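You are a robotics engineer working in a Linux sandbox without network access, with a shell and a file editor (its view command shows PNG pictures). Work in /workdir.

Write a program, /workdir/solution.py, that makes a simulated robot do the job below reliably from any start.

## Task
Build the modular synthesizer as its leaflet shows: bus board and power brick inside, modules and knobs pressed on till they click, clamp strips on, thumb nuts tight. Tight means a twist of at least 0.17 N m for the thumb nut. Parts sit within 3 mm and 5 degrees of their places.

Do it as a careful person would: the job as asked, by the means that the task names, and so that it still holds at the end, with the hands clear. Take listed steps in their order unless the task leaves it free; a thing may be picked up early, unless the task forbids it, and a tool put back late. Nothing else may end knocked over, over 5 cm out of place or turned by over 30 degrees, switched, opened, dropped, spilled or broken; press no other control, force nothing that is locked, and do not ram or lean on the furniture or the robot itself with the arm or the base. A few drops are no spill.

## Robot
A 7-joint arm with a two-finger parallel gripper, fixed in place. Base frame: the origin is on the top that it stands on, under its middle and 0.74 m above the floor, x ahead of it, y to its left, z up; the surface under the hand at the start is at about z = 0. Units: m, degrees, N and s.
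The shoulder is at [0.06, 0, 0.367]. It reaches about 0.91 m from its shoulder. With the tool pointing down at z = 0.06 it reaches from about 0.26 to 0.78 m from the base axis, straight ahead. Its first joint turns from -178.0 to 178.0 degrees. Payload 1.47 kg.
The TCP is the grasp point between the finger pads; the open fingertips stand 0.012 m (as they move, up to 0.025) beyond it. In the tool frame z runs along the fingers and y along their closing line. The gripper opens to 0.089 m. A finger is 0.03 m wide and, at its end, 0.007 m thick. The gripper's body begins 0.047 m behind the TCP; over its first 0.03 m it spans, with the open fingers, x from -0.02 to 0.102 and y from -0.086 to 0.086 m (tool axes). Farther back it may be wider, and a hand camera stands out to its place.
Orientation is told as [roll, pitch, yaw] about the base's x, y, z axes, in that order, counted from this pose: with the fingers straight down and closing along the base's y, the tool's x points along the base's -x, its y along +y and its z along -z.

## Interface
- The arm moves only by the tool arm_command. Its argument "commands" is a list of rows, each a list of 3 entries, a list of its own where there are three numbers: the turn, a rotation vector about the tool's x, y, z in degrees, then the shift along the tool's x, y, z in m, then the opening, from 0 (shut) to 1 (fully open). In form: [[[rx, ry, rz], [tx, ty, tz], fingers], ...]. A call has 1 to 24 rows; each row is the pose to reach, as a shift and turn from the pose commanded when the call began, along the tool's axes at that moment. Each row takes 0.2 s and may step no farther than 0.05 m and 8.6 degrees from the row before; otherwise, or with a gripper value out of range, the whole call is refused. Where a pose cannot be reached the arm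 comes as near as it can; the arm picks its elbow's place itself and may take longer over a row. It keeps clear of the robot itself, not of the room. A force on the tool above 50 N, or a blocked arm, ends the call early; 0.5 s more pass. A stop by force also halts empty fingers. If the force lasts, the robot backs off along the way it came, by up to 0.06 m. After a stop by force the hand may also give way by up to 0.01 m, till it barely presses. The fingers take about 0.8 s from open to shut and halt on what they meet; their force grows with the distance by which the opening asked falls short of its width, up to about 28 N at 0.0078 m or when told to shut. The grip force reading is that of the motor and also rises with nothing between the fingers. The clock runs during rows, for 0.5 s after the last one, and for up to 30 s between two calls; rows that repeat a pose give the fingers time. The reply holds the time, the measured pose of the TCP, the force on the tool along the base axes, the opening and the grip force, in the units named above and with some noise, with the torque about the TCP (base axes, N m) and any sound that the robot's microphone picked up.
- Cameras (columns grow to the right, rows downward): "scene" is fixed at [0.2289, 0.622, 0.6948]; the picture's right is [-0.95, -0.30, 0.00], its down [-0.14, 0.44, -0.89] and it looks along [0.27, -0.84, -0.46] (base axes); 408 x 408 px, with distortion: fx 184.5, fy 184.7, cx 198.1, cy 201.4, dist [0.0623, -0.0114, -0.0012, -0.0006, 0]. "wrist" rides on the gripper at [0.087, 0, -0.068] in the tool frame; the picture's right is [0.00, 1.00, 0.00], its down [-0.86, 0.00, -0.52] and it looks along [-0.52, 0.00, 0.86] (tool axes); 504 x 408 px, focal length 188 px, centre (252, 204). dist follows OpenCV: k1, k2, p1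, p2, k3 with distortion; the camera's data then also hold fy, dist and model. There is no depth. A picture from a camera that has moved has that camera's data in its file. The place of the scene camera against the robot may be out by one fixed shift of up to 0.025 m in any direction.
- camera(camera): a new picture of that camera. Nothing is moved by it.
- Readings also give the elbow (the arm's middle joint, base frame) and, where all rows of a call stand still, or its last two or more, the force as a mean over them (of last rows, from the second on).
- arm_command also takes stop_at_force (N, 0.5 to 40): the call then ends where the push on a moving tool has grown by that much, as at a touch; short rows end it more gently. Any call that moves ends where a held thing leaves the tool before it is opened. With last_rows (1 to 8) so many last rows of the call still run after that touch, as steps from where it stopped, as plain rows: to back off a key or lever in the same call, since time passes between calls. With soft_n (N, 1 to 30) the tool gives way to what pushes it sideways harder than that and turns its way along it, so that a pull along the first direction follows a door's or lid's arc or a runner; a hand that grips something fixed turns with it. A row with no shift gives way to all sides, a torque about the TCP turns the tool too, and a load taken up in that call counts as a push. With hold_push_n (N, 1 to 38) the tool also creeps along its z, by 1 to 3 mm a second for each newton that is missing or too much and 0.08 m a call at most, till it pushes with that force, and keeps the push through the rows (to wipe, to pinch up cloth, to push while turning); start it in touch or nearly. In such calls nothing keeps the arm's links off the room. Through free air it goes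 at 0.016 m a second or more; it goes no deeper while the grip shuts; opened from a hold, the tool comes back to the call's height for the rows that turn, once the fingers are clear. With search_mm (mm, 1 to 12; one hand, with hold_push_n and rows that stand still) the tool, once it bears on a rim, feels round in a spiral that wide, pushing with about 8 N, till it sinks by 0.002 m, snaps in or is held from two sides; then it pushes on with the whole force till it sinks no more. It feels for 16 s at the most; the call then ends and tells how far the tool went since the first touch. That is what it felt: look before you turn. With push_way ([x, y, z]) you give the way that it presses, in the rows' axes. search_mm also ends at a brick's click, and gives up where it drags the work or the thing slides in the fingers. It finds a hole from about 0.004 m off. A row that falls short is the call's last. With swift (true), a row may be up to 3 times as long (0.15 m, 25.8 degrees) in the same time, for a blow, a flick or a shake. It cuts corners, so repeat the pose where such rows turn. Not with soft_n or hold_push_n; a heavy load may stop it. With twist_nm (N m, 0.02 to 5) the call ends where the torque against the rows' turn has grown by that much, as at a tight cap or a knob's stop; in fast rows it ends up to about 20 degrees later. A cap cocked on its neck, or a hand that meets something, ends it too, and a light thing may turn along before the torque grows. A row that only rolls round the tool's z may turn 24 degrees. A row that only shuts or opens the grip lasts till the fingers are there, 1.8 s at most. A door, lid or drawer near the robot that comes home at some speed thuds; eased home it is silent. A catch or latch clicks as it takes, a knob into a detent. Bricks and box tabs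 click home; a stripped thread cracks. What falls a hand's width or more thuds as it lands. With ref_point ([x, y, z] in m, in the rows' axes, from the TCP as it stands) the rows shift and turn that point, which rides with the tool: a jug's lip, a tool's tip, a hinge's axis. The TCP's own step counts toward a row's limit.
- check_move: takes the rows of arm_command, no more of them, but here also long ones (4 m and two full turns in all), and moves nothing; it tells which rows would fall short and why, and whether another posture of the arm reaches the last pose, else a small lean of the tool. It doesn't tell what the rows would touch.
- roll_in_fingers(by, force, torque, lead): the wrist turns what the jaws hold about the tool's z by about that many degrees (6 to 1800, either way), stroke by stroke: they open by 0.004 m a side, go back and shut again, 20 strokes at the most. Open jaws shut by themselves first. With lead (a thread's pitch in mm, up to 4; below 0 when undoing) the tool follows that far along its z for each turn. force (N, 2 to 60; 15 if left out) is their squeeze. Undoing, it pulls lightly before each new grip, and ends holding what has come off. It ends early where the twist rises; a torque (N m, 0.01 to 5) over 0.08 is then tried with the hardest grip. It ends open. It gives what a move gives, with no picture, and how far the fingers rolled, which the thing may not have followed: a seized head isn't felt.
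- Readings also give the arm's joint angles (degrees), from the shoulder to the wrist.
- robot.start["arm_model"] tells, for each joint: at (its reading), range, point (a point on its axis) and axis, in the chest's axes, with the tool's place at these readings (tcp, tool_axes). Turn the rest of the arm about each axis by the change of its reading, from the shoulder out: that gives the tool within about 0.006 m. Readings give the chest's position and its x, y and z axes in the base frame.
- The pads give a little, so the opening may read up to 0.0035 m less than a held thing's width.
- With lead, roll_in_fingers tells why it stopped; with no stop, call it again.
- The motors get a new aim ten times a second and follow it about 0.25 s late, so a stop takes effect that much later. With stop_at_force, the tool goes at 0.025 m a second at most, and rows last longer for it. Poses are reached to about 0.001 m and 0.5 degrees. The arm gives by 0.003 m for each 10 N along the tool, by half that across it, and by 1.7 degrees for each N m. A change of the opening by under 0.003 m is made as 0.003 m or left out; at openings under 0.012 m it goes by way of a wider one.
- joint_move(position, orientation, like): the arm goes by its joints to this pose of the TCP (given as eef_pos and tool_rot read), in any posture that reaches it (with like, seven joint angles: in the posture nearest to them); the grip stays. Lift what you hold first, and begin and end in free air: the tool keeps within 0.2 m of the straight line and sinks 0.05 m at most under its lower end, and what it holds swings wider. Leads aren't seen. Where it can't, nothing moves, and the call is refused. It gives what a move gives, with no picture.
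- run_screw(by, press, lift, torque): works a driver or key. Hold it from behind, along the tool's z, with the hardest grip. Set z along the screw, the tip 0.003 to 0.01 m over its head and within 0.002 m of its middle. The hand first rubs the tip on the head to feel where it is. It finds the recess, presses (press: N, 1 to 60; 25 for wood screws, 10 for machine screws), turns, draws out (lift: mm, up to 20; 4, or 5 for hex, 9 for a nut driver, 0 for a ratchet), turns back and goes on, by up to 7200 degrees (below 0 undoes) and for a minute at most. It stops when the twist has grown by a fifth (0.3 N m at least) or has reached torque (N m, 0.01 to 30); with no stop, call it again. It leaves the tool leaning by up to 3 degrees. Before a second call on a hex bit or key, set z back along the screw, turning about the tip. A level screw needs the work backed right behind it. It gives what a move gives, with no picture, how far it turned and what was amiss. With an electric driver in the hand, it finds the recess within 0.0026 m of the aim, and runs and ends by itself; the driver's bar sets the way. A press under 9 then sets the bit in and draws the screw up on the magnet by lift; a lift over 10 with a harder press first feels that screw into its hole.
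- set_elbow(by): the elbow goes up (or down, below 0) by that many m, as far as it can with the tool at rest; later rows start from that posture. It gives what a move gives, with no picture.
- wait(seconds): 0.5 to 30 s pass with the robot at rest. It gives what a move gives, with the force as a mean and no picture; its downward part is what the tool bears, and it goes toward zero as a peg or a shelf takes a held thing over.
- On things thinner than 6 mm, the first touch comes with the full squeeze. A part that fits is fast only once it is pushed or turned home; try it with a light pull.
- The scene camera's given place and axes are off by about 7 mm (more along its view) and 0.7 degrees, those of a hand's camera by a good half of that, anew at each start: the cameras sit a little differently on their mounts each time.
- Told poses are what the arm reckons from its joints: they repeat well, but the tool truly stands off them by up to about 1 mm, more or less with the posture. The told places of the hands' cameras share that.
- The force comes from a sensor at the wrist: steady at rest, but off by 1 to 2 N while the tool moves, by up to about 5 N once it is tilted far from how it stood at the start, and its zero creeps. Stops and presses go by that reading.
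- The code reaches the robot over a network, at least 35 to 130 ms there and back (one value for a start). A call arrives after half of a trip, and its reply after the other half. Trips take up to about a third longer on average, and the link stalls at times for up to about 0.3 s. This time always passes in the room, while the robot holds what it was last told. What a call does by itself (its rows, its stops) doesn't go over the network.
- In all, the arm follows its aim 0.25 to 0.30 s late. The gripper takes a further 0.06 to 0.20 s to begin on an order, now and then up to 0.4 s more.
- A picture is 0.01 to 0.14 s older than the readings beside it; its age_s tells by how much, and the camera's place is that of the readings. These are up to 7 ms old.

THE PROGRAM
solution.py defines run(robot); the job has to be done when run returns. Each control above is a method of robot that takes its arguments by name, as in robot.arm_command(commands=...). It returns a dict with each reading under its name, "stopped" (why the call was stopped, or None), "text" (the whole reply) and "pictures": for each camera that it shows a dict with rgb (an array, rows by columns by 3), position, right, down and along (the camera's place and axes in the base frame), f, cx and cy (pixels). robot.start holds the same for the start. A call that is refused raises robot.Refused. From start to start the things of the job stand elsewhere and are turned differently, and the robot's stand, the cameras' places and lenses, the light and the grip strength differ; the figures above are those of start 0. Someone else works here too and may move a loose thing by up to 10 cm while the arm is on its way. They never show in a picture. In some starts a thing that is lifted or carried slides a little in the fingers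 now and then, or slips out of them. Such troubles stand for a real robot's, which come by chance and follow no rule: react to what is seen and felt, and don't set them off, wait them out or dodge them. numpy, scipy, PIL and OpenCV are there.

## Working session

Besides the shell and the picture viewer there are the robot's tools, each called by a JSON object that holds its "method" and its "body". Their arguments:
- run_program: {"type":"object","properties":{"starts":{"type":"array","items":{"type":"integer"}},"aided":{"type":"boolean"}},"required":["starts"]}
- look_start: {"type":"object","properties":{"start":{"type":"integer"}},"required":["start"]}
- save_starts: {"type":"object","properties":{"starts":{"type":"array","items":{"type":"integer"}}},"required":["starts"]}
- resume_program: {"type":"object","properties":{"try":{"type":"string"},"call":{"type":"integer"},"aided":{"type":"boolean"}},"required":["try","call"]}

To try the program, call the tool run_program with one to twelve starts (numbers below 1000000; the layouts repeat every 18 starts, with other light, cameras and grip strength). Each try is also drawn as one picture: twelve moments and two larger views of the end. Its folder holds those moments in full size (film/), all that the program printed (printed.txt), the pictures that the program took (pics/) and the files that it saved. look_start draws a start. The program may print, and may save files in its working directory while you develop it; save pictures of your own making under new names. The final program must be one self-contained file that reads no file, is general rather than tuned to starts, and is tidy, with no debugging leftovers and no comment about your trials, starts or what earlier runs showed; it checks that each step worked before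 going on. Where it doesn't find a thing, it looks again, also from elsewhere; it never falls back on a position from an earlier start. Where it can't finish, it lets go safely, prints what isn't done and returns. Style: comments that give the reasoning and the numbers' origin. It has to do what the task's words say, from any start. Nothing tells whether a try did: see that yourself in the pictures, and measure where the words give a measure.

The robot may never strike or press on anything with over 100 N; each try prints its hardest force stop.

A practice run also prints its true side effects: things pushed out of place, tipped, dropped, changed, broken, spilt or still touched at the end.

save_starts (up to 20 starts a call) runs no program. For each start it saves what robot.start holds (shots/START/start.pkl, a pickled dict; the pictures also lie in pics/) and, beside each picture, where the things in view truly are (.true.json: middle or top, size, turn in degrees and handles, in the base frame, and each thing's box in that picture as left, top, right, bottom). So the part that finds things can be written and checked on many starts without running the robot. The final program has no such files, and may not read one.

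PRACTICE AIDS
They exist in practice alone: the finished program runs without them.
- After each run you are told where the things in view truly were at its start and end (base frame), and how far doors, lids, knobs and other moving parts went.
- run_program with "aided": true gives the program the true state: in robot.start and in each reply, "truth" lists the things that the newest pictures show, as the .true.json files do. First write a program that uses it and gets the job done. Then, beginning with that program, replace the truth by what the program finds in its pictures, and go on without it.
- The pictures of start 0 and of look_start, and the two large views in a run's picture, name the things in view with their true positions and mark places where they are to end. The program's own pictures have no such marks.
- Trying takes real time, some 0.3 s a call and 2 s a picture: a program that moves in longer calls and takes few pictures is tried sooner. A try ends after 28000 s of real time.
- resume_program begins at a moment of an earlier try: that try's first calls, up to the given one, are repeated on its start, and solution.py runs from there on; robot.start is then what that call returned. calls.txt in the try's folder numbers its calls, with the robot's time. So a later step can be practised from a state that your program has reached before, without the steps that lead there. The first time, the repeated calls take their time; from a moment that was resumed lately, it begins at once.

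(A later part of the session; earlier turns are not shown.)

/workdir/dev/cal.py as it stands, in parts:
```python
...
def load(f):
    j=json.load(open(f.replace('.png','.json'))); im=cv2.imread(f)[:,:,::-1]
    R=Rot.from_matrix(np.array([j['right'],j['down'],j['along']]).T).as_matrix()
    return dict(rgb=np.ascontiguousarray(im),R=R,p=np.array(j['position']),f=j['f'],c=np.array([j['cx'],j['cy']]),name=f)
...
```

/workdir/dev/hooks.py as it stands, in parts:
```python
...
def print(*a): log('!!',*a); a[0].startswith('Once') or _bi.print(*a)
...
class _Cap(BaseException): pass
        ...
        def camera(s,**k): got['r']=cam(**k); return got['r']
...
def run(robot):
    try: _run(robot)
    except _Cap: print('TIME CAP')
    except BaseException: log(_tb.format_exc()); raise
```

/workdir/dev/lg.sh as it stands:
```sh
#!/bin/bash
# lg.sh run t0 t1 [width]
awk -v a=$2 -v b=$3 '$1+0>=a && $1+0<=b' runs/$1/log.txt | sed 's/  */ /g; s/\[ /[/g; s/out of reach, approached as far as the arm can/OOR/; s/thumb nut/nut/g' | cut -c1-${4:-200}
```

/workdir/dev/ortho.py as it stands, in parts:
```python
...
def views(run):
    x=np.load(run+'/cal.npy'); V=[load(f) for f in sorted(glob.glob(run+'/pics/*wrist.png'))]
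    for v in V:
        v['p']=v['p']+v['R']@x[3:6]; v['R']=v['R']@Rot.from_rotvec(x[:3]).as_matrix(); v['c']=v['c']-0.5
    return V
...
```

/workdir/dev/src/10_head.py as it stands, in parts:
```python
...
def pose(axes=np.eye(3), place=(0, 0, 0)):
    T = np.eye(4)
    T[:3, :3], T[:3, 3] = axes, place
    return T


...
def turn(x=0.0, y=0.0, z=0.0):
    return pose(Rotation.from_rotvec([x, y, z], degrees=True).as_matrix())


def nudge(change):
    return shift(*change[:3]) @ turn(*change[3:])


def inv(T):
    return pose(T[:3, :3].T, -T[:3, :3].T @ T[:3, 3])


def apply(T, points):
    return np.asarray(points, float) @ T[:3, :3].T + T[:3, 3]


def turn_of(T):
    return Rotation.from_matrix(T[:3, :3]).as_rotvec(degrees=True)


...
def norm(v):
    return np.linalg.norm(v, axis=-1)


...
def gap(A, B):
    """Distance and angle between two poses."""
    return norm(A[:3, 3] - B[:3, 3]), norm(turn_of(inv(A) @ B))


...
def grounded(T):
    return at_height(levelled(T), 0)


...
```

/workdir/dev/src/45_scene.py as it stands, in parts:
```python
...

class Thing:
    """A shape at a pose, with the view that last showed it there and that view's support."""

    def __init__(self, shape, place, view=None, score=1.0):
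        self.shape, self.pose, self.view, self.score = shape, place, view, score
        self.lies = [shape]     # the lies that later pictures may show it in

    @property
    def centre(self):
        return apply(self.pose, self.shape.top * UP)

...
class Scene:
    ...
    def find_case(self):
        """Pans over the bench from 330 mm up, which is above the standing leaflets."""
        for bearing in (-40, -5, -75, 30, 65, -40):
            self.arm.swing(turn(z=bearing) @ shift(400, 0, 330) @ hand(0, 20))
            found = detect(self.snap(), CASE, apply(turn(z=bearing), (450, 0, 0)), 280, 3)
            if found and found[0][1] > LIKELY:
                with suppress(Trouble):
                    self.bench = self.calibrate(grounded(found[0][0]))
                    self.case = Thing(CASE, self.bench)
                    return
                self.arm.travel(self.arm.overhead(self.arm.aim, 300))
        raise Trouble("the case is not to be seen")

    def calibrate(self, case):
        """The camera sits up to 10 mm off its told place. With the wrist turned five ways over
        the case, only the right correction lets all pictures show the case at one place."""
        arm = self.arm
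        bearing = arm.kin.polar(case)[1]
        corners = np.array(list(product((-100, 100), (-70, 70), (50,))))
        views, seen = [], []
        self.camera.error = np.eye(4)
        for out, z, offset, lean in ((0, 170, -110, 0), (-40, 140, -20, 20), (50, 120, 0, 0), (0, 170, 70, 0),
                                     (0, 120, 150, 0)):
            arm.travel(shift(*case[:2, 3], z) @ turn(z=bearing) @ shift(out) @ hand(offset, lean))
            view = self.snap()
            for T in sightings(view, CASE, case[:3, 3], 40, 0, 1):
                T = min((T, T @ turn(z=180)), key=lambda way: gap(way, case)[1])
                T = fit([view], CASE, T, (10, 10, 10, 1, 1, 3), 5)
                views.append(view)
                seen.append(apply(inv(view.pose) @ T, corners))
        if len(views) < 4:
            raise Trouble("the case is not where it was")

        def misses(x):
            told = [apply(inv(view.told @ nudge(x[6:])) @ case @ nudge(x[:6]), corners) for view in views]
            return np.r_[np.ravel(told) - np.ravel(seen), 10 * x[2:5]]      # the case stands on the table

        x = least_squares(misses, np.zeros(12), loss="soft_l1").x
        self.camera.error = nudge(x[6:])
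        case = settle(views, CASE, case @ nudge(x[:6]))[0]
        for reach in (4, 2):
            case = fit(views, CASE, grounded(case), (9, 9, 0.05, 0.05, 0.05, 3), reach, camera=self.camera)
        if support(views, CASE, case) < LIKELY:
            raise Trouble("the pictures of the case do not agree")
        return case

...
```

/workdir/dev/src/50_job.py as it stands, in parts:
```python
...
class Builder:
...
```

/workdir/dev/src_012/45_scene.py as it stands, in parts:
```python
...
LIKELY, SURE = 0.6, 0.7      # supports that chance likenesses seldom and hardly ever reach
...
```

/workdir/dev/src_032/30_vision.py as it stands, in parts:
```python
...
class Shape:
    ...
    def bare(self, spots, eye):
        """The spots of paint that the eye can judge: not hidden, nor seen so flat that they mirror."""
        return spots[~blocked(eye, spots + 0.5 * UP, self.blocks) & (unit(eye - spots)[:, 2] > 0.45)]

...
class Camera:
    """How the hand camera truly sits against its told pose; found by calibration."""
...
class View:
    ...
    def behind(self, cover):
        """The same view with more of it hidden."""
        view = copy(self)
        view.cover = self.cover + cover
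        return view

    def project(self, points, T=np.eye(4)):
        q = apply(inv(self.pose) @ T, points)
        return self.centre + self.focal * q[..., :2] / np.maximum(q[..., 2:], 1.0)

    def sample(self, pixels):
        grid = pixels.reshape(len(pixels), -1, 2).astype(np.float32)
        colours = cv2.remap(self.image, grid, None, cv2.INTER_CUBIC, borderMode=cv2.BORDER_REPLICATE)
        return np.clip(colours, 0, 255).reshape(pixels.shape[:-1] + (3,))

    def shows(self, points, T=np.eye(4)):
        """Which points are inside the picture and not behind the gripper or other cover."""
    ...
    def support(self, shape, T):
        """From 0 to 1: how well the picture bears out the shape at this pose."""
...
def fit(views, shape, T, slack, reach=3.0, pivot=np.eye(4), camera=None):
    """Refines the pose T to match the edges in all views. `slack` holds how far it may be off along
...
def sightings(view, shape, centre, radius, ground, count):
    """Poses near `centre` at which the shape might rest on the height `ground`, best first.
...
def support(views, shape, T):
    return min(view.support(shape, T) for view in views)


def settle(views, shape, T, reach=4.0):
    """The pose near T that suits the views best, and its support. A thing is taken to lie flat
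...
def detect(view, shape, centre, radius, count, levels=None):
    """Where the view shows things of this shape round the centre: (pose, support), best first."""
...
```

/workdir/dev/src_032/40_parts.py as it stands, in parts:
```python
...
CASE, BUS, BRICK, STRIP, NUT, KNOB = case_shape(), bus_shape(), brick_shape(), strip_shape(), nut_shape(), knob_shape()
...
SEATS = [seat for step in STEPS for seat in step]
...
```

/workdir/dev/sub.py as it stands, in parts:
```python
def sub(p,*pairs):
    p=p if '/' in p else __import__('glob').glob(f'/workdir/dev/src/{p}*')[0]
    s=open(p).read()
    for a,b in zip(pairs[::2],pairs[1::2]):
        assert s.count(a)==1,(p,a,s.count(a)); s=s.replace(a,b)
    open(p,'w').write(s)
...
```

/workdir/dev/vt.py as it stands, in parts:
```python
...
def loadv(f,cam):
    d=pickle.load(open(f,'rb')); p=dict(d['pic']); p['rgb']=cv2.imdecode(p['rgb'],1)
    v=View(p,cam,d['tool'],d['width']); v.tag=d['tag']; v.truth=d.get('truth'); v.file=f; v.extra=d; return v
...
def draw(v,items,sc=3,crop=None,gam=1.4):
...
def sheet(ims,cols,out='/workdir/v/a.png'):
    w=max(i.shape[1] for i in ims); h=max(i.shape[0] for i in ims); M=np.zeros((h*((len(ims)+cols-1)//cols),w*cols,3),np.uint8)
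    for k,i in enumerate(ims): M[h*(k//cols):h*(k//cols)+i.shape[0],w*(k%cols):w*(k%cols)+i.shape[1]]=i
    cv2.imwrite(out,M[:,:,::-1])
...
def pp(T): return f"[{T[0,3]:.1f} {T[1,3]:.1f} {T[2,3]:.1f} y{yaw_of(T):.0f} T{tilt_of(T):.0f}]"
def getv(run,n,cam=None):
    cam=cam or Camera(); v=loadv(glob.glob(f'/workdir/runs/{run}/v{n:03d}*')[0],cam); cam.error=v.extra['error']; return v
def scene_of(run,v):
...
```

View /workdir/v/a.png

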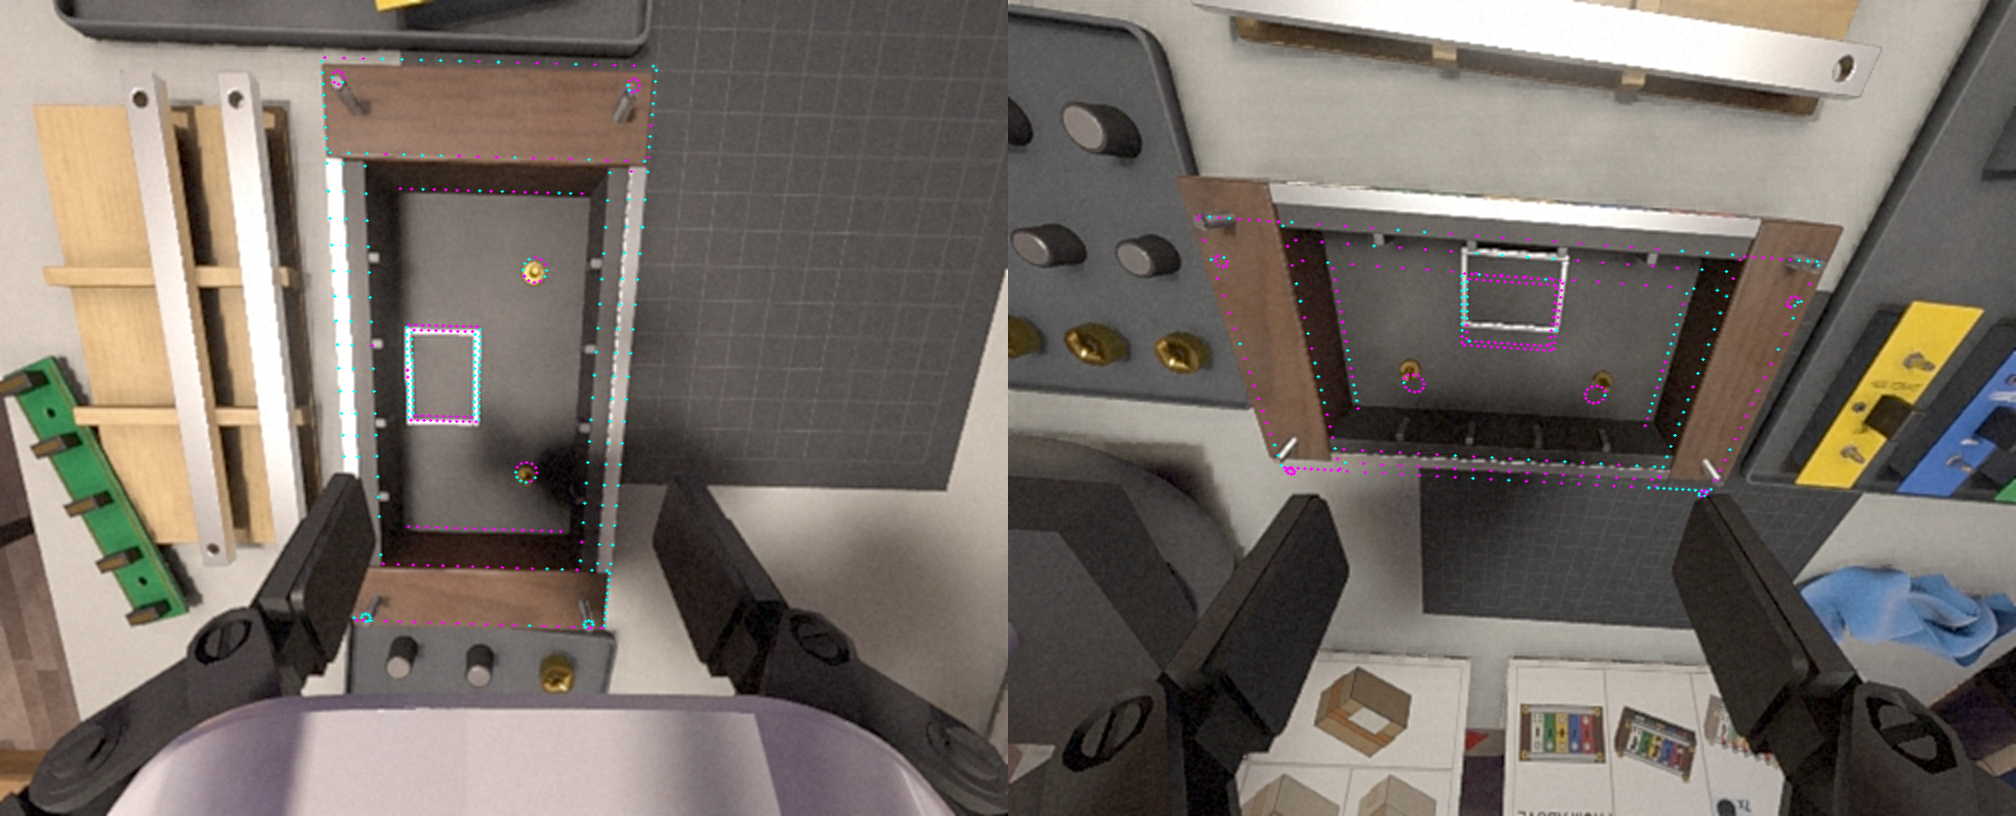

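```bash
cd /workdir; cat > /tmp/c2.py <<'E'
exec(open('/workdir/dev/vt.py').read())
def calib(run,first=1,verbose=True):
    cam=Camera(); V=[loadv(glob.glob(f'/workdir/runs/{run}/v{n:03d}*')[0],cam) for n in range(first,first+6)]
    if V[0].tag!='find_case' or any(v.tag!='calibrate' for v in V[1:]): return
    b=round(np.degrees(np.arctan2(*V[0].extra['tool'][1::-1,3])))
    found=detect(V[0],CASE,apply(turn(z=b),(450,0,0)),280,3); case=grounded(found[0][0])
    corners = np.array(list(product((-100, 100), (-70, 70), (50,)))); views,seen=[],[]; sc=[]
    for view in V[1:]:
        tries=[fit([view], CASE, min((T, T @ turn(z=180)), key=lambda way: gap(way, case)[1]), (10, 10, 10, 1, 1, 3), 5)
               for ground in (0,-7,7,-14,14) for T in sightings(view, CASE, case[:3, 3], 40, ground, 1)]
        T=max(tries,key=lambda T:view.support(CASE,T)); sc.append(round(float(view.support(CASE,T)),2))
        views.append(view); seen.append(apply(inv(view.pose) @ T, corners))
    def misses(x):
        told = [apply(inv(view.told @ nudge(x[6:])) @ case @ nudge(x[:6]), corners) for view in views]
        return np.r_[np.ravel(told) - np.ravel(seen), 10 * x[2:5]]
    x = least_squares(misses, np.zeros(12), loss="soft_l1").x
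    res=misses(x)[:-3].reshape(5,4,3)
    cam.error = nudge(x[6:]); case=case @ nudge(x[:6]); s1=[round(float(v.support(CASE,case)),2) for v in views]; case = settle(views, CASE, case)[0]
    for reach in (4, 2):
        case = fit(views, CASE, grounded(case), (9, 9, 0.05, 0.05, 0.05, 3), reach, camera=cam)
    print(run[-9:],first,min(sc),'res',norm(res.mean(1)).round(1),x[6:].round(1),'->',np.r_[cam.error[:3,3],turn_of(cam.error)].round(1),min(s1),min(round(float(v.support(CASE,case)),2) for v in views))
    if verbose: print(res.mean(1).round(1).tolist(),s1,pp(case))
for s in (116,118):
    for f in (1,8): calib(f'033_start{s}',f)
for d in sorted(glob.glob('/workdir/runs/033*')): calib(d.split('/')[-1],1,False)
E
python3 /tmp/c2.py; ls runs/033_start116 | head -40 | tr '\n' ' '; grep -h age_s runs/033_start116/pics/00[1-9]*wrist*.json | head
```

```text
_start116 1 0.86 res [0.7 1.4 0.5 0.6 0.3] [-0.9  2.4 -4.1 -0.2 -0.7  0.8] -> [-0.7  2.3 -4.  -0.2 -0.7  0.8] 0.46 0.43
[[0.3, 0.5, 0.3], [0.4, -1.3, -0.2], [0.0, 0.4, -0.2], [-0.6, -0.2, -0.1], [-0.2, 0.2, 0.1]] [0.81, 0.46, 0.84, 0.81, 0.89] [221.2 -401.4 -0.0 y89 T0]
_start116 8 0.87 res [0.9 1.1 0.3 0.4 0.5] [-1.5  2.1 -4.  -0.2 -0.6  0.8] -> [-2.1  2.1 -3.9 -0.2 -0.4  0.7] 0.59 0.49
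[[0.4, 0.7, 0.4], [0.3, -1.0, -0.1], [0.1, 0.2, -0.2], [-0.3, -0.1, -0.2], [-0.5, 0.1, 0.0]] [0.77, 0.59, 0.87, 0.87, 0.83] [221.2 -401.1 -0.1 y89 T0]
_start118 1 0.91 res [0.6 0.6 0.2 0.3 0.3] [ 1.3  1.8 12.8  0.3 -0.3  0.2] -> [ 1.2  2.  12.9  0.4 -0.3  0.1] 0.81 0.81
[[0.2, 0.5, -0.2], [0.0, -0.5, -0.3], [0.1, 0.2, 0.0], [-0.2, -0.2, 0.2], [-0.2, -0.0, 0.2]] [0.86, 0.81, 0.91, 0.92, 0.92] [225.3 -337.7 -0.1 y92 T0]
_start118 8 0.91 res [0.7 0.9 0.1 0.4 0.3] [ 0.9  1.7 12.8  0.3 -0.2  0.1] -> [ 1.   1.9 13.   0.4 -0.3  0.1] 0.77 0.78
[[0.5, 0.5, 0.2], [0.1, -0.8, -0.3], [0.1, 0.1, 0.0], [-0.4, -0.0, -0.0], [-0.2, 0.1, 0.1]] [0.87, 0.77, 0.91, 0.92, 0.9] [225.5 -337.7 -0.1 y92 T0]
_start111 1 0.9 res [0.5 0.1 0.1 0.3 0.4] [ 2.3 -0.2 -9.8  0.3 -0.2  0.1] -> [ 2.8 -0.2 -9.8  0.3 -0.4  0.4] 0.89 0.89
_start112 1 0.91 res [0.5 0.4 0.1 0.4 0.2] [-1.   0.8 -4.6 -0.4 -0.3  0. ] -> [-0.9  0.9 -4.6 -0.3 -0.4  0.1] 0.89 0.89
_start113 1 0.88 res [0.4 0.2 0.3 0.3 0.1] [ 4.1  1.4 -4.  -0.3 -0.1 -0.1] -> [ 4.8  1.6 -4.  -0.3 -0.3  0.1] 0.87 0.87
_start114 1 0.91 res [0.2 0.2 0.1 0.2 0.1] [ 0.1 -1.6  3.3  0.2 -0.4  0.4] -> [ 0.6 -1.7  3.3  0.2 -0.5  0.5] 0.9 0.91
_start115 1 0.9 res [0.1 0.2 0.1 0.1 0.2] [-0.   4.8  1.2 -0.2  0.1 -0. ] -> [ 0.6  4.9  1.2 -0.2 -0.   0.1] 0.9 0.9
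_start116 1 0.86 res [0.7 1.4 0.5 0.6 0.3] [-0.9  2.4 -4.1 -0.2 -0.7  0.8] -> [-0.7  2.3 -4.  -0.2 -0.7  0.8] 0.46 0.43
_start117 1 0.87 res [0.3 0.3 0.2 0.1 0.2] [-0.2 -2.3 -6.2  0.  -0.6  0.1] -> [ 0.1 -2.3 -6.2  0.  -0.7  0.2] 0.87 0.86
_start118 1 0.91 res [0.6 0.6 0.2 0.3 0.3] [ 1.3  1.8 12.8  0.3 -0.3  0.2] -> [ 1.2  2.  12.9  0.4 -0.3  0.1] 0.81 0.81
_start119 1 0.91 res [0.7 0.5 0.4 0.3 0.4] [ 4.7  5.6 -1.9 -0.3  0.4  0.3] -> [ 4.8  5.7 -1.9 -0.2  0.3  0.4] 0.87 0.87
_start120 1 0.89 res [0.3 0.3 0.2 0.1 0.3] [ 1.2  0.6 -0.9  0.6 -0.1  0.4] -> [ 1.2  0.9 -0.9  0.6 -0.2  0.4] 0.89 0.88
_start121 1 0.91 res [0.5 0.3 0.3 0.1 0.3] [ -2.    0.8 -10.6  -0.3  -0.2  -0.1] -> [ -1.6   0.8 -10.6  -0.3  -0.3   0.1] 0.91 0.91
_start122 1 0.92 res [0.2 0.3 0.1 0.3 0.3] [-1.4  0.8 -1.7 -0.3  0.1  0. ] -> [-1.4  0.8 -1.7 -0.3  0.   0.1] 0.91 0.92
calls.txt film film.png log.txt pics printed.txt solution.py v001_find_case.pkl v002_calibrate.pkl v003_calibrate.pkl v004_calibrate.pkl v005_calibrate.pkl v006_calibrate.pkl v007_find_case.pkl v008_find_case.pkl v009_calibrate.pkl v010_calibrate.pkl v011_calibrate.pkl v012_calibrate.pkl v013_calibrate.pkl v014_find_case.pkl v015_find_case.pkl v016_find_case.pkl v017_calibrate.pkl v018_calibrate.pkl v019_calibrate.pkl v020_calibrate.pkl v021_calibrate.pkl {"position": [0.352, -0.2946, 0.4227], "right": [-0.6441, -0.7649, 0.0021], "down": [-0.7502, 0.6322, 0.1936], "along": [-0.1494, 0.1232, -0.9811], "f": 187.6, "cx": 252.0, "cy": 204.0, "age_s": 0.12}
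{"position": [0.1344, -0.4099, 0.2369], "right": [-0.0276, 0.9996, -0.0014], "down": [0.8538, 0.0244, 0.52], "along": [0.5199, 0.0132, -0.8542], "f": 187.6, "cx": 252.0, "cy": 204.0, "age_s": 0.127}
{"position": [0.2083, -0.4277, 0.2332], "right": [-0.9996, -0.0283, -0.0008], "down": [-0.028, 0.9813, 0.1904], "along": [-0.0047, 0.1903, -0.9817], "f": 187.6, "cx": 252.0, "cy": 204.0, "age_s": 0.106}
```

```bash
cd /workdir; cat > /tmp/e.py <<'E'
exec(open('/workdir/dev/sub.py').read())
sub('45','''apply(turn(z=bearing), (450, 0, 0)), 280, 3)''','''apply(turn(z=bearing), (450, 0, 0)), 280, 3, SEEMING[::3])''',
'''"""The camera sits up to 10 mm off its told place. With the wrist turned five ways over
        the case, only the right correction lets all pictures show the case at one place."""''',
'''"""The camera sits several mm off its told place. With the wrist turned five ways over
        the case, only the right correction lets all pictures show the case at one place."""''',
'''            for T in sightings(view, CASE, case[:3, 3], 40, 0, 1):
                T = min((T, T @ turn(z=180)), key=lambda way: gap(way, case)[1])
                T = fit([view], CASE, T, (10, 10, 10, 1, 1, 3), 5)
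                views.append(view)
''','''            tries = [min((T, T @ turn(z=180)), key=lambda way: gap(way, case)[1])
                     for level in SEEMING for T in sightings(view, CASE, case[:3, 3], 50, level, 1)]
            T = max((fit([view], CASE, T, (10, 10, 10, 2, 2, 3), 5) for T in tries),
                    key=lambda found: view.support(CASE, found), default=case)
            if view.support(CASE, T) > LIKELY:
                views.append(view)
''',
'''        if support(views, CASE, case) < LIKELY:
            raise''','''        if np.median([view.support(CASE, case) for view in views]) < LIKELY:    # at some postures the arm is 1 mm off
            raise''',
'''

class Thing:''','''SEEMING = range(-18, 19, 6)     # heights at which the table may seem to be before the camera is calibrated


class Thing:''')
E
python3 /tmp/e.py; sed -n 1,16p dev/src/45_scene.py; cat > dev/c3.py <<'E'
# calibration under larger camera errors
exec(open('/workdir/dev/vt.py').read())
rng=np.random.default_rng(int(sys.argv[1]))
for d in sorted(glob.glob('/workdir/runs/033*'))[int(sys.argv[1])%2::2]:
  run=d.split('/')[-1]; base=None
  for k in range(3):
    B=Builder(type('R',(),dict(start=pickle.load(open('/workdir/shots/0/start.pkl','rb'))))); sc=B.scene
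    V=[loadv(glob.glob(f'{d}/v{n:03d}*')[0],sc.camera) for n in range(1,7)]
    E=np.eye(4) if k==0 else base@inv(nudge(np.r_[rng.normal(0,7,2),rng.choice([-1,1])*rng.uniform(10,24),rng.normal(0,0.8,3)]))
    for v in V: v.told=v.told@E
    it=iter(V); sc.snap=lambda: next(it); B.arm.swing=B.arm.travel=lambda T: True; t0=time.time()
    try:
        sc.find_case(); got=E@sc.camera.error
        if k==0: base=got
        print(run[-3:],sc.camera.error[:3,3].round(),np.round(gap(got,base),2),round(time.time()-t0,1),end=' | ')
    except (Trouble,StopIteration) as t: print(run[-3:],'FAIL',(inv(E)@base)[:3,3].round(),end=' | ')
  print()
E
python3 dev/c3.py 0 > /tmp/o0 & python3 dev/c3.py 1 > /tmp/o1; wait; cat /tmp/o0 /tmp/o1
```

```text
# ----------------------------------------------------------------------------------------------
# What is where, and the looking that keeps this up to date
# ----------------------------------------------------------------------------------------------

# Where loose things are looked for: places in the case's frame and the distance to look from.
# First beside the case and before it, then all round, then all round from closer by.
NEAR_BY = ((-290, -50, 300), (0, -220, 300), (290, -50, 300))
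ALL_ROUND = NEAR_BY + tuple((x, y, 300) for x, y in ((0, 0), (250, 150), (0, 150), (-250, 150), (-250, -220), (250, -220)))
CLOSE_BY = tuple(product((70, 220, 370, -70, -220, -370), (-200, -20, 160), (200,)))
SEEMING = range(-18, 19, 6)     # heights at which the table may seem to be before the camera is calibrated


class Thing:
    """A shape at a pose, with the view that last showed it there and that view's support."""
111 [  3.  -0. -10.] [0. 0.] 10.2 | 111 [  1.  -1. -10.] [0. 0.] 10.2 | 111 [  7.  -5. -23.] [0. 0.] 10.1 | 
113 [ 5.  2. -4.] [0. 0.] 9.5 | 113 [-2. -9. 22.] [0.13 0.02] 9.3 | 113 [ -1.  10. -19.] [0.01 0.  ] 9.7 | 
115 [1. 5. 1.] [0. 0.] 9.9 | 115 [ -5.  -6. -19.] [0. 0.] 9.9 | 115 [ 4.  2. 14.] [0. 0.] 9.9 | 
117 [ 0. -2. -6.] [0. 0.] 10.1 | 117 [ 10.  -9. -18.] [0.01 0.  ] 10.0 | 117 [ 10.  14. -11.] [0.01 0.01] 9.9 | 
119 [ 5.  6. -2.] [0. 0.] 9.8 | 119 [-0.  5. 12.] [0. 0.] 10.1 | 119 [ -5.  -3. -13.] [0.01 0.  ] 9.8 | 
121 [ -2.   1. -11.] [0. 0.] 9.8 | 121 [-2. 11. 15.] [0. 0.] 9.9 | 121 [ 7. -4. 17.] [0. 0.] 9.8 | 
112 [-1.  1. -5.] [0. 0.] 10.1 | 112 [  2.   6. -23.] [0.01 0.  ] 10.1 | 112 [  4.   3. -10.] [0.01 0.  ] 9.9 | 
114 [ 1. -2.  3.] [0. 0.] 9.9 | 114 [ -1.  -3. -12.] [0. 0.] 9.6 | 114 [  0.  -2. -17.] [0. 0.] 9.7 | 
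116 [-1.  2. -4.] [0. 0.] 9.8 | 116 [-0. -4. 23.] [1.18 0.24] 9.7 | 116 [ -3.  14. -23.] [0. 0.] 9.8 | 
118 [ 1.  2. 13.] [0. 0.] 10.3 | 118 [ 1.  1. 18.] [0.02 0.01] 10.1 | 118 [ 1.  0. 12.] [0.02 0.01] 10.2 | 
120 [ 1.  1. -1.] [0. 0.] 10.1 | 120 [ -6.   5. -11.] [0. 0.] 10.3 | 120 [ -9.  -2. -10.] [0.01 0.  ] 10.1 | 
122 [-1.  1. -2.] [0. 0.] 10.1 | 122 [ 1. -3. 21.] [0.5  0.11] 10.0 | 122 [-2. -5. 18.] [0.5  0.11] 9.9 | 
```

```bash
cd /workdir; cat dev/tr.sh; dev/tr.sh 033
```

```text
#!/bin/bash
# tr.sh run-prefix : trouble overview
for d in runs/$1*; do echo "## $d $(grep '=== done' $d/log.txt | tail -1 | cut -c1-70)"; grep -a '!!\|REFUSED\|left the tool\|Traceback\|Error\|heard: [^s]\|force above\|blocked\|out of reach' $d/log.txt | sed 's/ F \[.*\] stopped/ stopped/; s/ F \[.*\] heard/ heard/; s/ F \[.*\] out of/ out of/; s/Once more: //; s/  */ /g' | cut -c1-120 | awk '{k=$0; sub(/^ *[0-9.]+ /,"",k); if(k==p){n++} else {if(n)print "     x"n+1; print; n=0}; p=k} END{if(n)print "     x"n+1}' | head -${2:-14}; done
## runs/033_start111 1208.4 === done knob [81. 33. 52.] real 1840 cpu 101
1214.6 !! The synthesizer is built.
## runs/033_start112 1251.2 === done knob [81. 33. 52.] real 1877 cpu 95
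 113.8 #54 arm_13 [-272.4 -111.3 139.9 y88.2 T0.3] stopped in row 5: the held thing left the tool
 115.2 !! the red module slipped out of the fingers.
1257.4 !! The synthesizer is built.
## runs/033_start113 1260.2 === done knob [81. 33. 52.] real 1925 cpu 115
 212.7 #106 arm_18 [-306.5 -2.7 143.3 y178.0 T20.6] stopped in row 6: the held thing left the tool
 214.1 !! the green module slipped out of the fingers.
 275.0 #133 arm_9 [-350.2 -143.0 66.1 y-179.3 T31.6] out of reach, approached as far as the arm can: row 6 (row 6: the a
 276.9 !! the fingers did not get hold of the white module.
1266.5 !! The synthesizer is built.
## runs/033_start114 1222.1 === done knob [81. 33. 52.] real 1848 cpu 99
1228.7 !! The synthesizer is built.
## runs/033_start115 1206.0 === done knob [81. 33. 52.] real 1832 cpu 73
1212.5 !! The synthesizer is built.
## runs/033_start116 
 99.7 !! Stopped: the case is not to be seen.
 100.6 !! Not fitted: bus board, power brick, red module, blue module, yellow module, green module, white module, clamp 
## runs/033_start117 1153.2 === done knob [81. 33. 52.] real 1756 cpu 104
 106.0 !! the red module is not where it was.
 553.4 !! the thumb nut is not where it was.
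1161.9 !! The synthesizer is built.
## runs/033_start118 
 96.0 !! Stopped: the case is not to be seen.
 96.8 !! Not fitted: bus board, power brick, red module, blue module, yellow module, green module, white module, clamp s
## runs/033_start119 1333.0 === done knob [81. 33. 52.] real 1956 cpu 147
 166.7 !! the red module could not be brought over its seat.
 397.2 #172 arm_11 [-371.3 -123.7 72.7 y179.4 T32.0] out of reach, approached as far as the arm can: row 5 (row 5: the a
 399.9 !! the fingers did not get hold of the white module.
 570.2 !! the thumb nut is not where it was.
1339.6 !! The synthesizer is built.
## runs/033_start120 1301.8 === done knob [81. 33. 52.] real 1963 cpu 78
1227.7 !! the knob is not where it was.
1308.5 !! The synthesizer is built.
## runs/033_start121 1347.7 === done knob [81. 33. 52.] real 2023 cpu 102
 97.1 #41 arm_18 [-216.1 -136.8 118.1 y-154.8] stopped in row 4: the held thing left the tool
 98.6 !! the power brick slipped out of the fingers.
 894.6 !! the thumb nut is not where it was.
1354.8 !! The synthesizer is built.
## runs/033_start122 1227.0 === done knob [81. 33. 52.] real 1844 cpu 76
 412.6 !! the thumb nut is not where it was.
1233.5 !! The synthesizer is built.
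```

```bash
cd /workdir; dev/lg.sh 033_start119 100 200 170 | head -60
```

```text
 103.2 #47 arm_13 [-264.7 -110.0 99.8 y-157.1 T0.3] F [-0.1, -0.3, -0.4] w 55.2 [-22 77 3 32 -3 72 1] 
 103.2 #48 v19 locate
 103.2 confirm red True 7 [0.64, 0.91] [-310.5 -124.4 5.5 y-0.8 T0.4] moved [1.7 0.1]
 103.2 take red tool on part [2.6 -0.0 55.4 y180.0 T18.0] open 32 tool [774.0 -279.7 59.4 y-45.4 T18.0]
 106.1 #49 arm_9 [-298.0 -123.5 90.6 y179.1 T18.1] F [-0.1, -0.1, 0.0] w 32.0 [-16 67 -6 58 -4 40 30] 
 106.1 #50 v20 take
 106.1 confirm red True 19 [0.41, 0.93] [-309.9 -125.4 5.5 y-0.6 T0.4] moved [1.2 0.2]
 109.2 #51 arm_10 [-307.0 -125.2 60.4 y179.1 T18.1] F [0.3, -0.2, 0.0] w 32.0 [-17 74 -6 49 -4 41 30] 
 110.6 #52 arm_2 [-307.0 -125.2 60.5 y179.1 T18.1] F [0.5, 0.1, -0.1] w 22.0 [-17 74 -6 49 -4 41 30] 
 113.6 #53 arm_12 [-78.6 1.0 142.9 y179.8 T17.8] F [-0.1, -0.3, -0.9] w 22.0 [-11 19 -13 134 -14 11 36] 
 113.6 #54 v21 aim_at
 113.6 load red module [0.63, 0.83] [0.16 0.52 -0.35] [-0.17 -0.21 -0.08]
 118.3 #55 arm_18 [9.9 16.1 269.9 y-95.9 T0.5] F [0.1, -0.4, -1.4] w 22.0 [-18 -5 -4 133 0 52 -61] 
 118.3 #56 v22 track_case
 118.3 case False 0.12 [467.2 -152.7 0.0 y135.3]
 123.5 #57 arm_18 [-78.8 0.6 142.4 y-179.7 T18.2] F [0.0, -0.3, -1.0] w 22.0 [-11 19 -13 135 -14 10 35] 
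 123.5 #58 v23 aim_at
 123.5 load red module [0.85, 0.87] [0.31 0.08 0.07] [0.08 -0.14 0.06]
 127.9 #59 arm_18 [9.4 14.7 269.8 y-95.9] F [0.2, -0.2, -1.3] w 22.0 [-18 -5 -3 133 0 52 -61] 
 127.9 #60 v24 track_case
 127.9 case False 0.14 [467.2 -152.8 0.0 y135.4]
 133.1 #61 arm_18 [-78.3 -0.1 142.6 y-180.0 T18.5] F [0.0, 0.0, -1.0] w 22.0 [-12 19 -12 135 -15 10 36] 
 133.1 #62 v25 aim_at
 133.1 load red module [0.83, 0.85] [-0. 0.16 -0.06] [-0.04 -0.1 0.05]
 137.6 #63 arm_18 [9.1 14.4 270.4 y-96.1] F [0.4, 0.1, -1.4] w 22.0 [-19 -5 -3 132 0 53 -61] 
 137.6 #64 v26 track_case
 137.6 case False 0.13 [467.2 -152.5 0.0 y135.3]
 142.8 #65 arm_18 [-77.8 -1.4 142.5 y-179.9 T18.4] F [0.0, -0.1, -1.2] w 22.0 [-14 18 -10 135 -19 10 40] 
 142.8 #66 v27 aim_at
 142.8 load red module [0.85, 0.87] [-0.16 0.01 0.38] [-0.2 0.04 -0.06]
 147.3 #67 arm_18 [9.2 13.5 271.1 y-95.8] F [-0.2, -0.3, -1.5] w 22.0 [-22 -5 1 132 0 53 -62] 
 147.3 #68 v28 track_case
 147.3 case False 0.18 [467.0 -152.6 0.0 y135.4]
 152.4 #69 arm_18 [-78.6 -0.5 143.0 y-179.9 T18.4] F [0.1, -0.1, -0.9] w 22.0 [-14 18 -10 135 -19 10 39] 
 152.4 #70 v29 aim_at
 152.4 load red module [0.76, 0.83] [-0.2 -0.16 -0.13] [0.24 0.01 0.11]
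 157.0 #71 arm_18 [9.3 14.1 270.5 y-95.9] F [0.2, -0.3, -1.3] w 22.0 [-22 -5 1 133 0 52 -61] 
 157.0 #72 v30 track_case
 157.0 case False 0.2 [467.2 -152.4 0.0 y135.4]
 162.2 #73 arm_18 [-78.5 0.1 142.5 y-179.7 T18.6] F [0.4, 0.0, -0.9] w 22.0 [-17 18 -8 135 -22 10 41] 
 162.2 #74 v31 aim_at
 162.2 load red module [0.86, 0.87] [0.13 0.06 -0.24] [0.07 -0.03 0.02]
 166.7 #75 arm_18 [8.9 13.7 270.3 y-96.0] F [-0.1, 0.1, -1.3] w 22.0 [-26 -5 4 133 0 52 -62] 
 166.7 #76 v32 track_case
 166.7 case False 0.12 [467.1 -152.7 0.0 y135.3]
 166.7 !! Once more: the red module could not be brought over its seat.
 172.4 #77 arm_18 [-175.4 198.3 142.7 y-179.8 T18.6] F [0.0, 0.2, -1.0] w 22.0 [-37 27 -8 122 16 13 -15] 
 178.2 #78 arm_14 [-176.5 198.6 55.3 y-179.7 T18.6] F [-0.1, 0.4, 0.7] w 22.0 [-43 40 -2 118 19 3 -19] stopped in row 14: TOUCH
 178.2 lowered True off [-0.07 -0.59 0.23]
 179.4 #79 arm_2 [-176.5 198.6 55.2 y-179.7 T18.6] F [0.0, 0.1, -0.1] w 27.2 [-43 40 -2 118 19 3 -19] 
 180.6 #80 arm_2 [-166.4 198.1 85.5 y-179.7 T18.6] F [0.3, 0.2, -0.1] w 27.2 [-41 34 -3 122 19 5 -18] 
 182.4 #81 arm_6 [-152.6 190.1 184.6 y177.6] F [-0.1, -0.1, -0.1] w 27.2 [-32 26 -15 108 9 47 -5] 
 182.4 #82 v33 locate
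 182.4 confirm red False [0.5] [-179.6 199.2 0.7 y0.1] moved [0. 0.]
 182.4 note red0.98[-179.9 200.7 0.6 y-0.1]
 198.5 #83 arm_8 [-100.5 191.0 62.0 y177.8 T29.8] F [0.1, 0.3, -0.1] w 27.2 [-54 36 11 141 16 -27 -16] 
 198.5 #84 v34 locate
 198.5 confirm red True 33 [0.49, 0.94] [-179.4 198.5 0.0 y0.1] moved [2.3 0.1]
 198.5 take red tool on part [0.0 0.0 51.9 y90.0] open 20 tool [455.2 -420.0 51.9 y-134.6]
```

```bash
cd /workdir; dev/lg.sh 033_start119 380 425 330 | head -30; dev/lg.sh 033_start113 262 290 330 | head -20
```

```text
 380.6 #162 arm_2 [40.7 -1.4 111.8 y90.2] F [0.0, 0.2, -0.4] w 0.0 [22 16 -37 144 23 25 100] 
 382.8 #163 arm_7 [40.1 0.3 96.7 y90.2] F [0.1, 0.1, 0.0] w 0.0 [20 19 -34 143 27 23 97] stopped in row 7: TOUCH
 382.8 lowered True off [0.22 -0.48 -0.46]
 384.8 #164 arm_7 hold_p=15 [40.1 0.3 95.4 y90.0] F [-5.4, 2.5, 15.0] w 0.0 [20 19 -34 143 27 23 96] heard: snap
 385.6 #165 arm_1 [41.1 0.3 130.2 y90.2] F [0.0, 0.1, -0.8] w 0.0 [25 12 -41 144 17 28 104] 
 385.6 === done green module [41. 0. 28.] real 541 cpu 79
 385.6 === install white module [81. 0. 28.] real 541 cpu 79
 386.6 #166 arm_1 [40.8 0.6 161.9 y90.2] F [0.3, -0.4, -0.9] w 0.0 [28 5 -46 144 7 32 112] 
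 389.3 #167 join0 [-323.0 -116.7 163.8 y-174.7 T14.8] F [-0.1, 0.2, -0.9] w 0.0 [-21 68 -3 42 3 55 15] 
 390.9 #168 arm_4 [-323.9 -115.7 85.7 y-174.6 T15.1] F [0.4, 0.0, -0.1] w 0.0 [-21 76 -3 40 3 49 16] 
 390.9 #169 v53 locate
 390.9 confirm whi True 7 [0.76, 0.72] [-388.6 -125.3 9.7 y-1.8 T10.6] moved [7.5 10.5]
 390.9 take whi tool on part [5.1 -0.0 56.1 y180.0 T32.0] open 32 tool [819.1 -336.8 66.2 y-52.8 T35.7]
 394.9 #170 arm_7 [-363.2 -110.3 90.9 y171.7 T35.7] F [0.3, -0.1, -0.1] w 32.0 [-19 72 -7 58 0 14 30] 
 394.9 #171 v54 take
 394.9 confirm whi True 53 [0.65, 0.97] [-386.0 -125.2 2.4 y-0.6] moved [7.7 10.6]
 397.2 #172 arm_11 [-371.3 -123.7 72.7 y179.4 T32.0] F [0.2, 0.2, -0.2] w 32.0 [-17 89 -16 25 -1 37 32] OOR: row 5 (row 5: the arm is stretched; short by 0.004 m and 0.0 degrees)
 398.2 #173 arm_2 [-371.3 -123.7 72.6 y179.4 T32.0] F [0.1, 0.2, -0.1] w 32.0 [-17 89 -16 26 -1 37 32] 
 399.9 #174 arm_1 [-354.5 -123.9 97.9 y179.3 T31.9] F [0.2, 0.4, -0.2] w 32.0 [-13 74 -16 51 -2 27 33] 
 399.9 !! Once more: the fingers did not get hold of the white module.
 402.0 #175 arm_7 [-319.1 -113.9 174.1 y-174.7 T15.1] F [0.2, 0.1, -0.6] w 32.0 [-20 64 -4 47 4 53 15] 
 402.0 #176 v55 locate
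 402.0 confirm whi False [0.43] [-386.0 -125.2 2.4 y-0.6] moved [0. 0.]
 402.0 note whi0.99[-386.9 -123.6 3.5 y-0.8]
 408.8 #177 arm_8 [-314.3 -137.0 74.3 y151.7 T29.9] F [0.0, -0.1, 0.1] w 32.0 [-14 67 -8 68 13 16 42] 
 408.8 #178 v56 locate
 408.8 confirm whi True 55 [0.73, 0.95] [-386.4 -124.8 2.4 y-0.6] moved [1.6 0.2]
 408.8 take whi tool on part [6.6 -0.0 55.8 y180.0 T39.0] open 32 tool [824.9 -329.4 59.8 y-45.1 T39.0]
 417.7 #179 arm_7 [-359.6 -125.5 83.0 y179.2 T38.6] F [0.2, -0.1, -0.6] w 32.0 [-9 76 -23 55 0 17 37] 
 417.7 #180 v57 take
 263.6 #127 arm_7 hold_p=30 [40.2 -0.1 95.9 y-150.2 T0.5] F [-12.8, 3.9, 30.1] w 0.0 [-12 17 -6 142 5 22 -7] heard: snap
 264.4 #128 arm_1 [40.7 -0.1 123.9 y-150.1 T0.4] F [-0.9, -0.2, 0.1] w 0.0 [-12 12 -7 142 3 26 -6] 
 264.4 === done green module [41. 0. 28.] real 345 cpu 44
 264.4 === install white module [81. 0. 28.] real 345 cpu 44
 267.9 #129 arm_13 [-293.7 -131.6 88.8 y-172.5 T14.9] F [-0.1, -0.5, 0.4] w 0.0 [-17 71 -8 50 10 45 12] 
 267.9 #130 v38 locate
 267.9 confirm whi True 7 [0.93, 0.59] [-362.3 -144.2 9.3 y0.1 T6.7] moved [4. 6.9]
 267.9 take whi tool on part [5.1 -0.0 56.1 y180.0 T32.0] open 32 tool [822.8 -319.5 66.9 y-49.6 T32.8]
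 272.3 #131 arm_7 [-340.4 -134.4 92.3 y175.9 T32.6] F [-0.4, 0.1, -0.3] w 32.0 [-13 73 -16 55 10 22 26] 
 272.3 #132 v39 take
 272.3 confirm whi True 38 [0.75, 0.81] [-361.0 -143.2 2.0 y0.4] moved [7.4 6.9]
 275.0 #133 arm_9 [-350.2 -143.0 66.1 y-179.3 T31.6] F [-0.7, -0.3, -0.3] w 32.0 [-15 91 -21 24 6 38 31] OOR: row 6 (row 6: the arm is stretched; short by 0.004 m and 0.0 degrees)
 276.0 #134 arm_2 [-350.3 -143.2 66.4 y-179.3 T31.6] F [-0.5, -0.2, -0.3] w 32.0 [-15 91 -21 24 6 38 31] 
 276.9 #135 arm_1 [-333.0 -143.1 93.1 y-179.3 T31.6] F [0.1, 0.0, -0.5] w 32.0 [-10 75 -20 51 4 28 31] 
 276.9 !! Once more: the fingers did not get hold of the white module.
 279.1 #136 arm_7 [-291.0 -127.0 172.9 y-172.6 T14.6] F [-0.7, -0.1, -0.1] w 32.0 [-17 61 -8 54 9 51 13] 
 279.1 #137 v40 locate
 279.1 confirm whi False [0.95] [-361.0 -143.2 2.0 y0.4] moved [0. 0.]
 279.1 note whi0.99[-361.2 -143.1 4.5 y0.2]
 285.6 #138 arm_8 [-284.2 -154.4 74.4 y153.7 T29.7] F [-0.4, -0.5, -0.2] w 32.0 [-11 65 -10 72 19 15 38] 
```

```bash
cd /workdir; cat > /tmp/a4.py <<'E'
exec(open('/workdir/dev/vt.py').read())
run='033_start119'; ims=[]
for n in (21,23):
    v=getv(run,n); B,sc=scene_of(run,v); names={s.shape.name:s.shape for s in SEATS}
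    S=names[v.extra['load'][0]]; L=v.extra['tool']@v.extra['load'][1]
    w=v.behind([(L,S.bulk)]); C=sc.case
    for reach in (4,6,9):
        T=fit([w],C.shape,grounded(C.pose),(5,5,1.5,.2,.2,2),reach)
        print(n,reach,pp(C.pose),pp(T),w.support(C.shape,T))
    T=fit([w],C.shape,grounded(C.pose),(5,5,1.5,.2,.2,2),4)
    sp=C.shape.paints[0][1]; sp=C.shape.bare(sp[w.shows(sp,T)],apply(inv(T),w.pose[:3,3])); print(cv2.cvtColor(w.sample(w.project(sp,T)).reshape(-1,1,3),cv2.COLOR_RGB2HSV).reshape(-1,3).round(2).tolist())
    ims.append(draw(w,[(C.shape,T)],2))
sheet(ims,2)
E
python3 /tmp/a4.py
```

```text
21 4 [467.3 -152.2 0.3 y135 T0] [467.0 -150.3 0.2 y135 T0] 0.40866177762343764
21 6 [467.3 -152.2 0.3 y135 T0] [467.0 -150.3 0.2 y135 T0] 0.40865388391969143
21 9 [467.3 -152.2 0.3 y135 T0] [467.0 -150.3 0.2 y135 T0] 0.4087178512777999
[[10.609999656677246, 0.11999999731779099, 117.25], [5.190000057220459, 0.12999999523162842, 116.08000183105469], [5.389999866485596, 0.14000000059604645, 99.80000305175781], [15.010000228881836, 0.18000000715255737, 84.45999908447266], [10.279999732971191, 0.25, 81.62999725341797], [5.400000095367432, 0.12999999523162842, 123.05000305175781], [15.520000457763672, 0.1599999964237213, 115.29000091552734], [16.18000030517578, 0.1599999964237213, 96.37999725341797], [24.3799991607666, 0.20999999344348907, 93.56999969482422], [16.239999771118164, 0.27000001072883606, 80.66000366210938]]
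23 4 [467.2 -152.7 0.0 y135 T0] [467.1 -150.7 0.3 y136 T0] 0.40485605303051686
23 6 [467.2 -152.7 0.0 y135 T0] [467.1 -150.7 0.3 y136 T0] 0.40484911387207845
23 9 [467.2 -152.7 0.0 y135 T0] [467.1 -150.7 0.3 y136 T0] 0.404811613611726
[[18.950000762939453, 0.12999999523162842, 117.13999938964844], [22.299999237060547, 0.12999999523162842, 116.37000274658203], [11.329999923706055, 0.14000000059604645, 98.77999877929688], [12.180000305175781, 0.12999999523162842, 87.13999938964844], [27.600000381469727, 0.2800000011920929, 81.62000274658203], [20.3700008392334, 0.15000000596046448, 121.58999633789062], [7.75, 0.14000000059604645, 116.19999694824219], [14.289999961853027, 0.1599999964237213, 102.66999816894531], [14.569999694824219, 0.20999999344348907, 95.41000366210938], [9.960000038146973, 0.23000000417232513, 84.61000061035156]]
```

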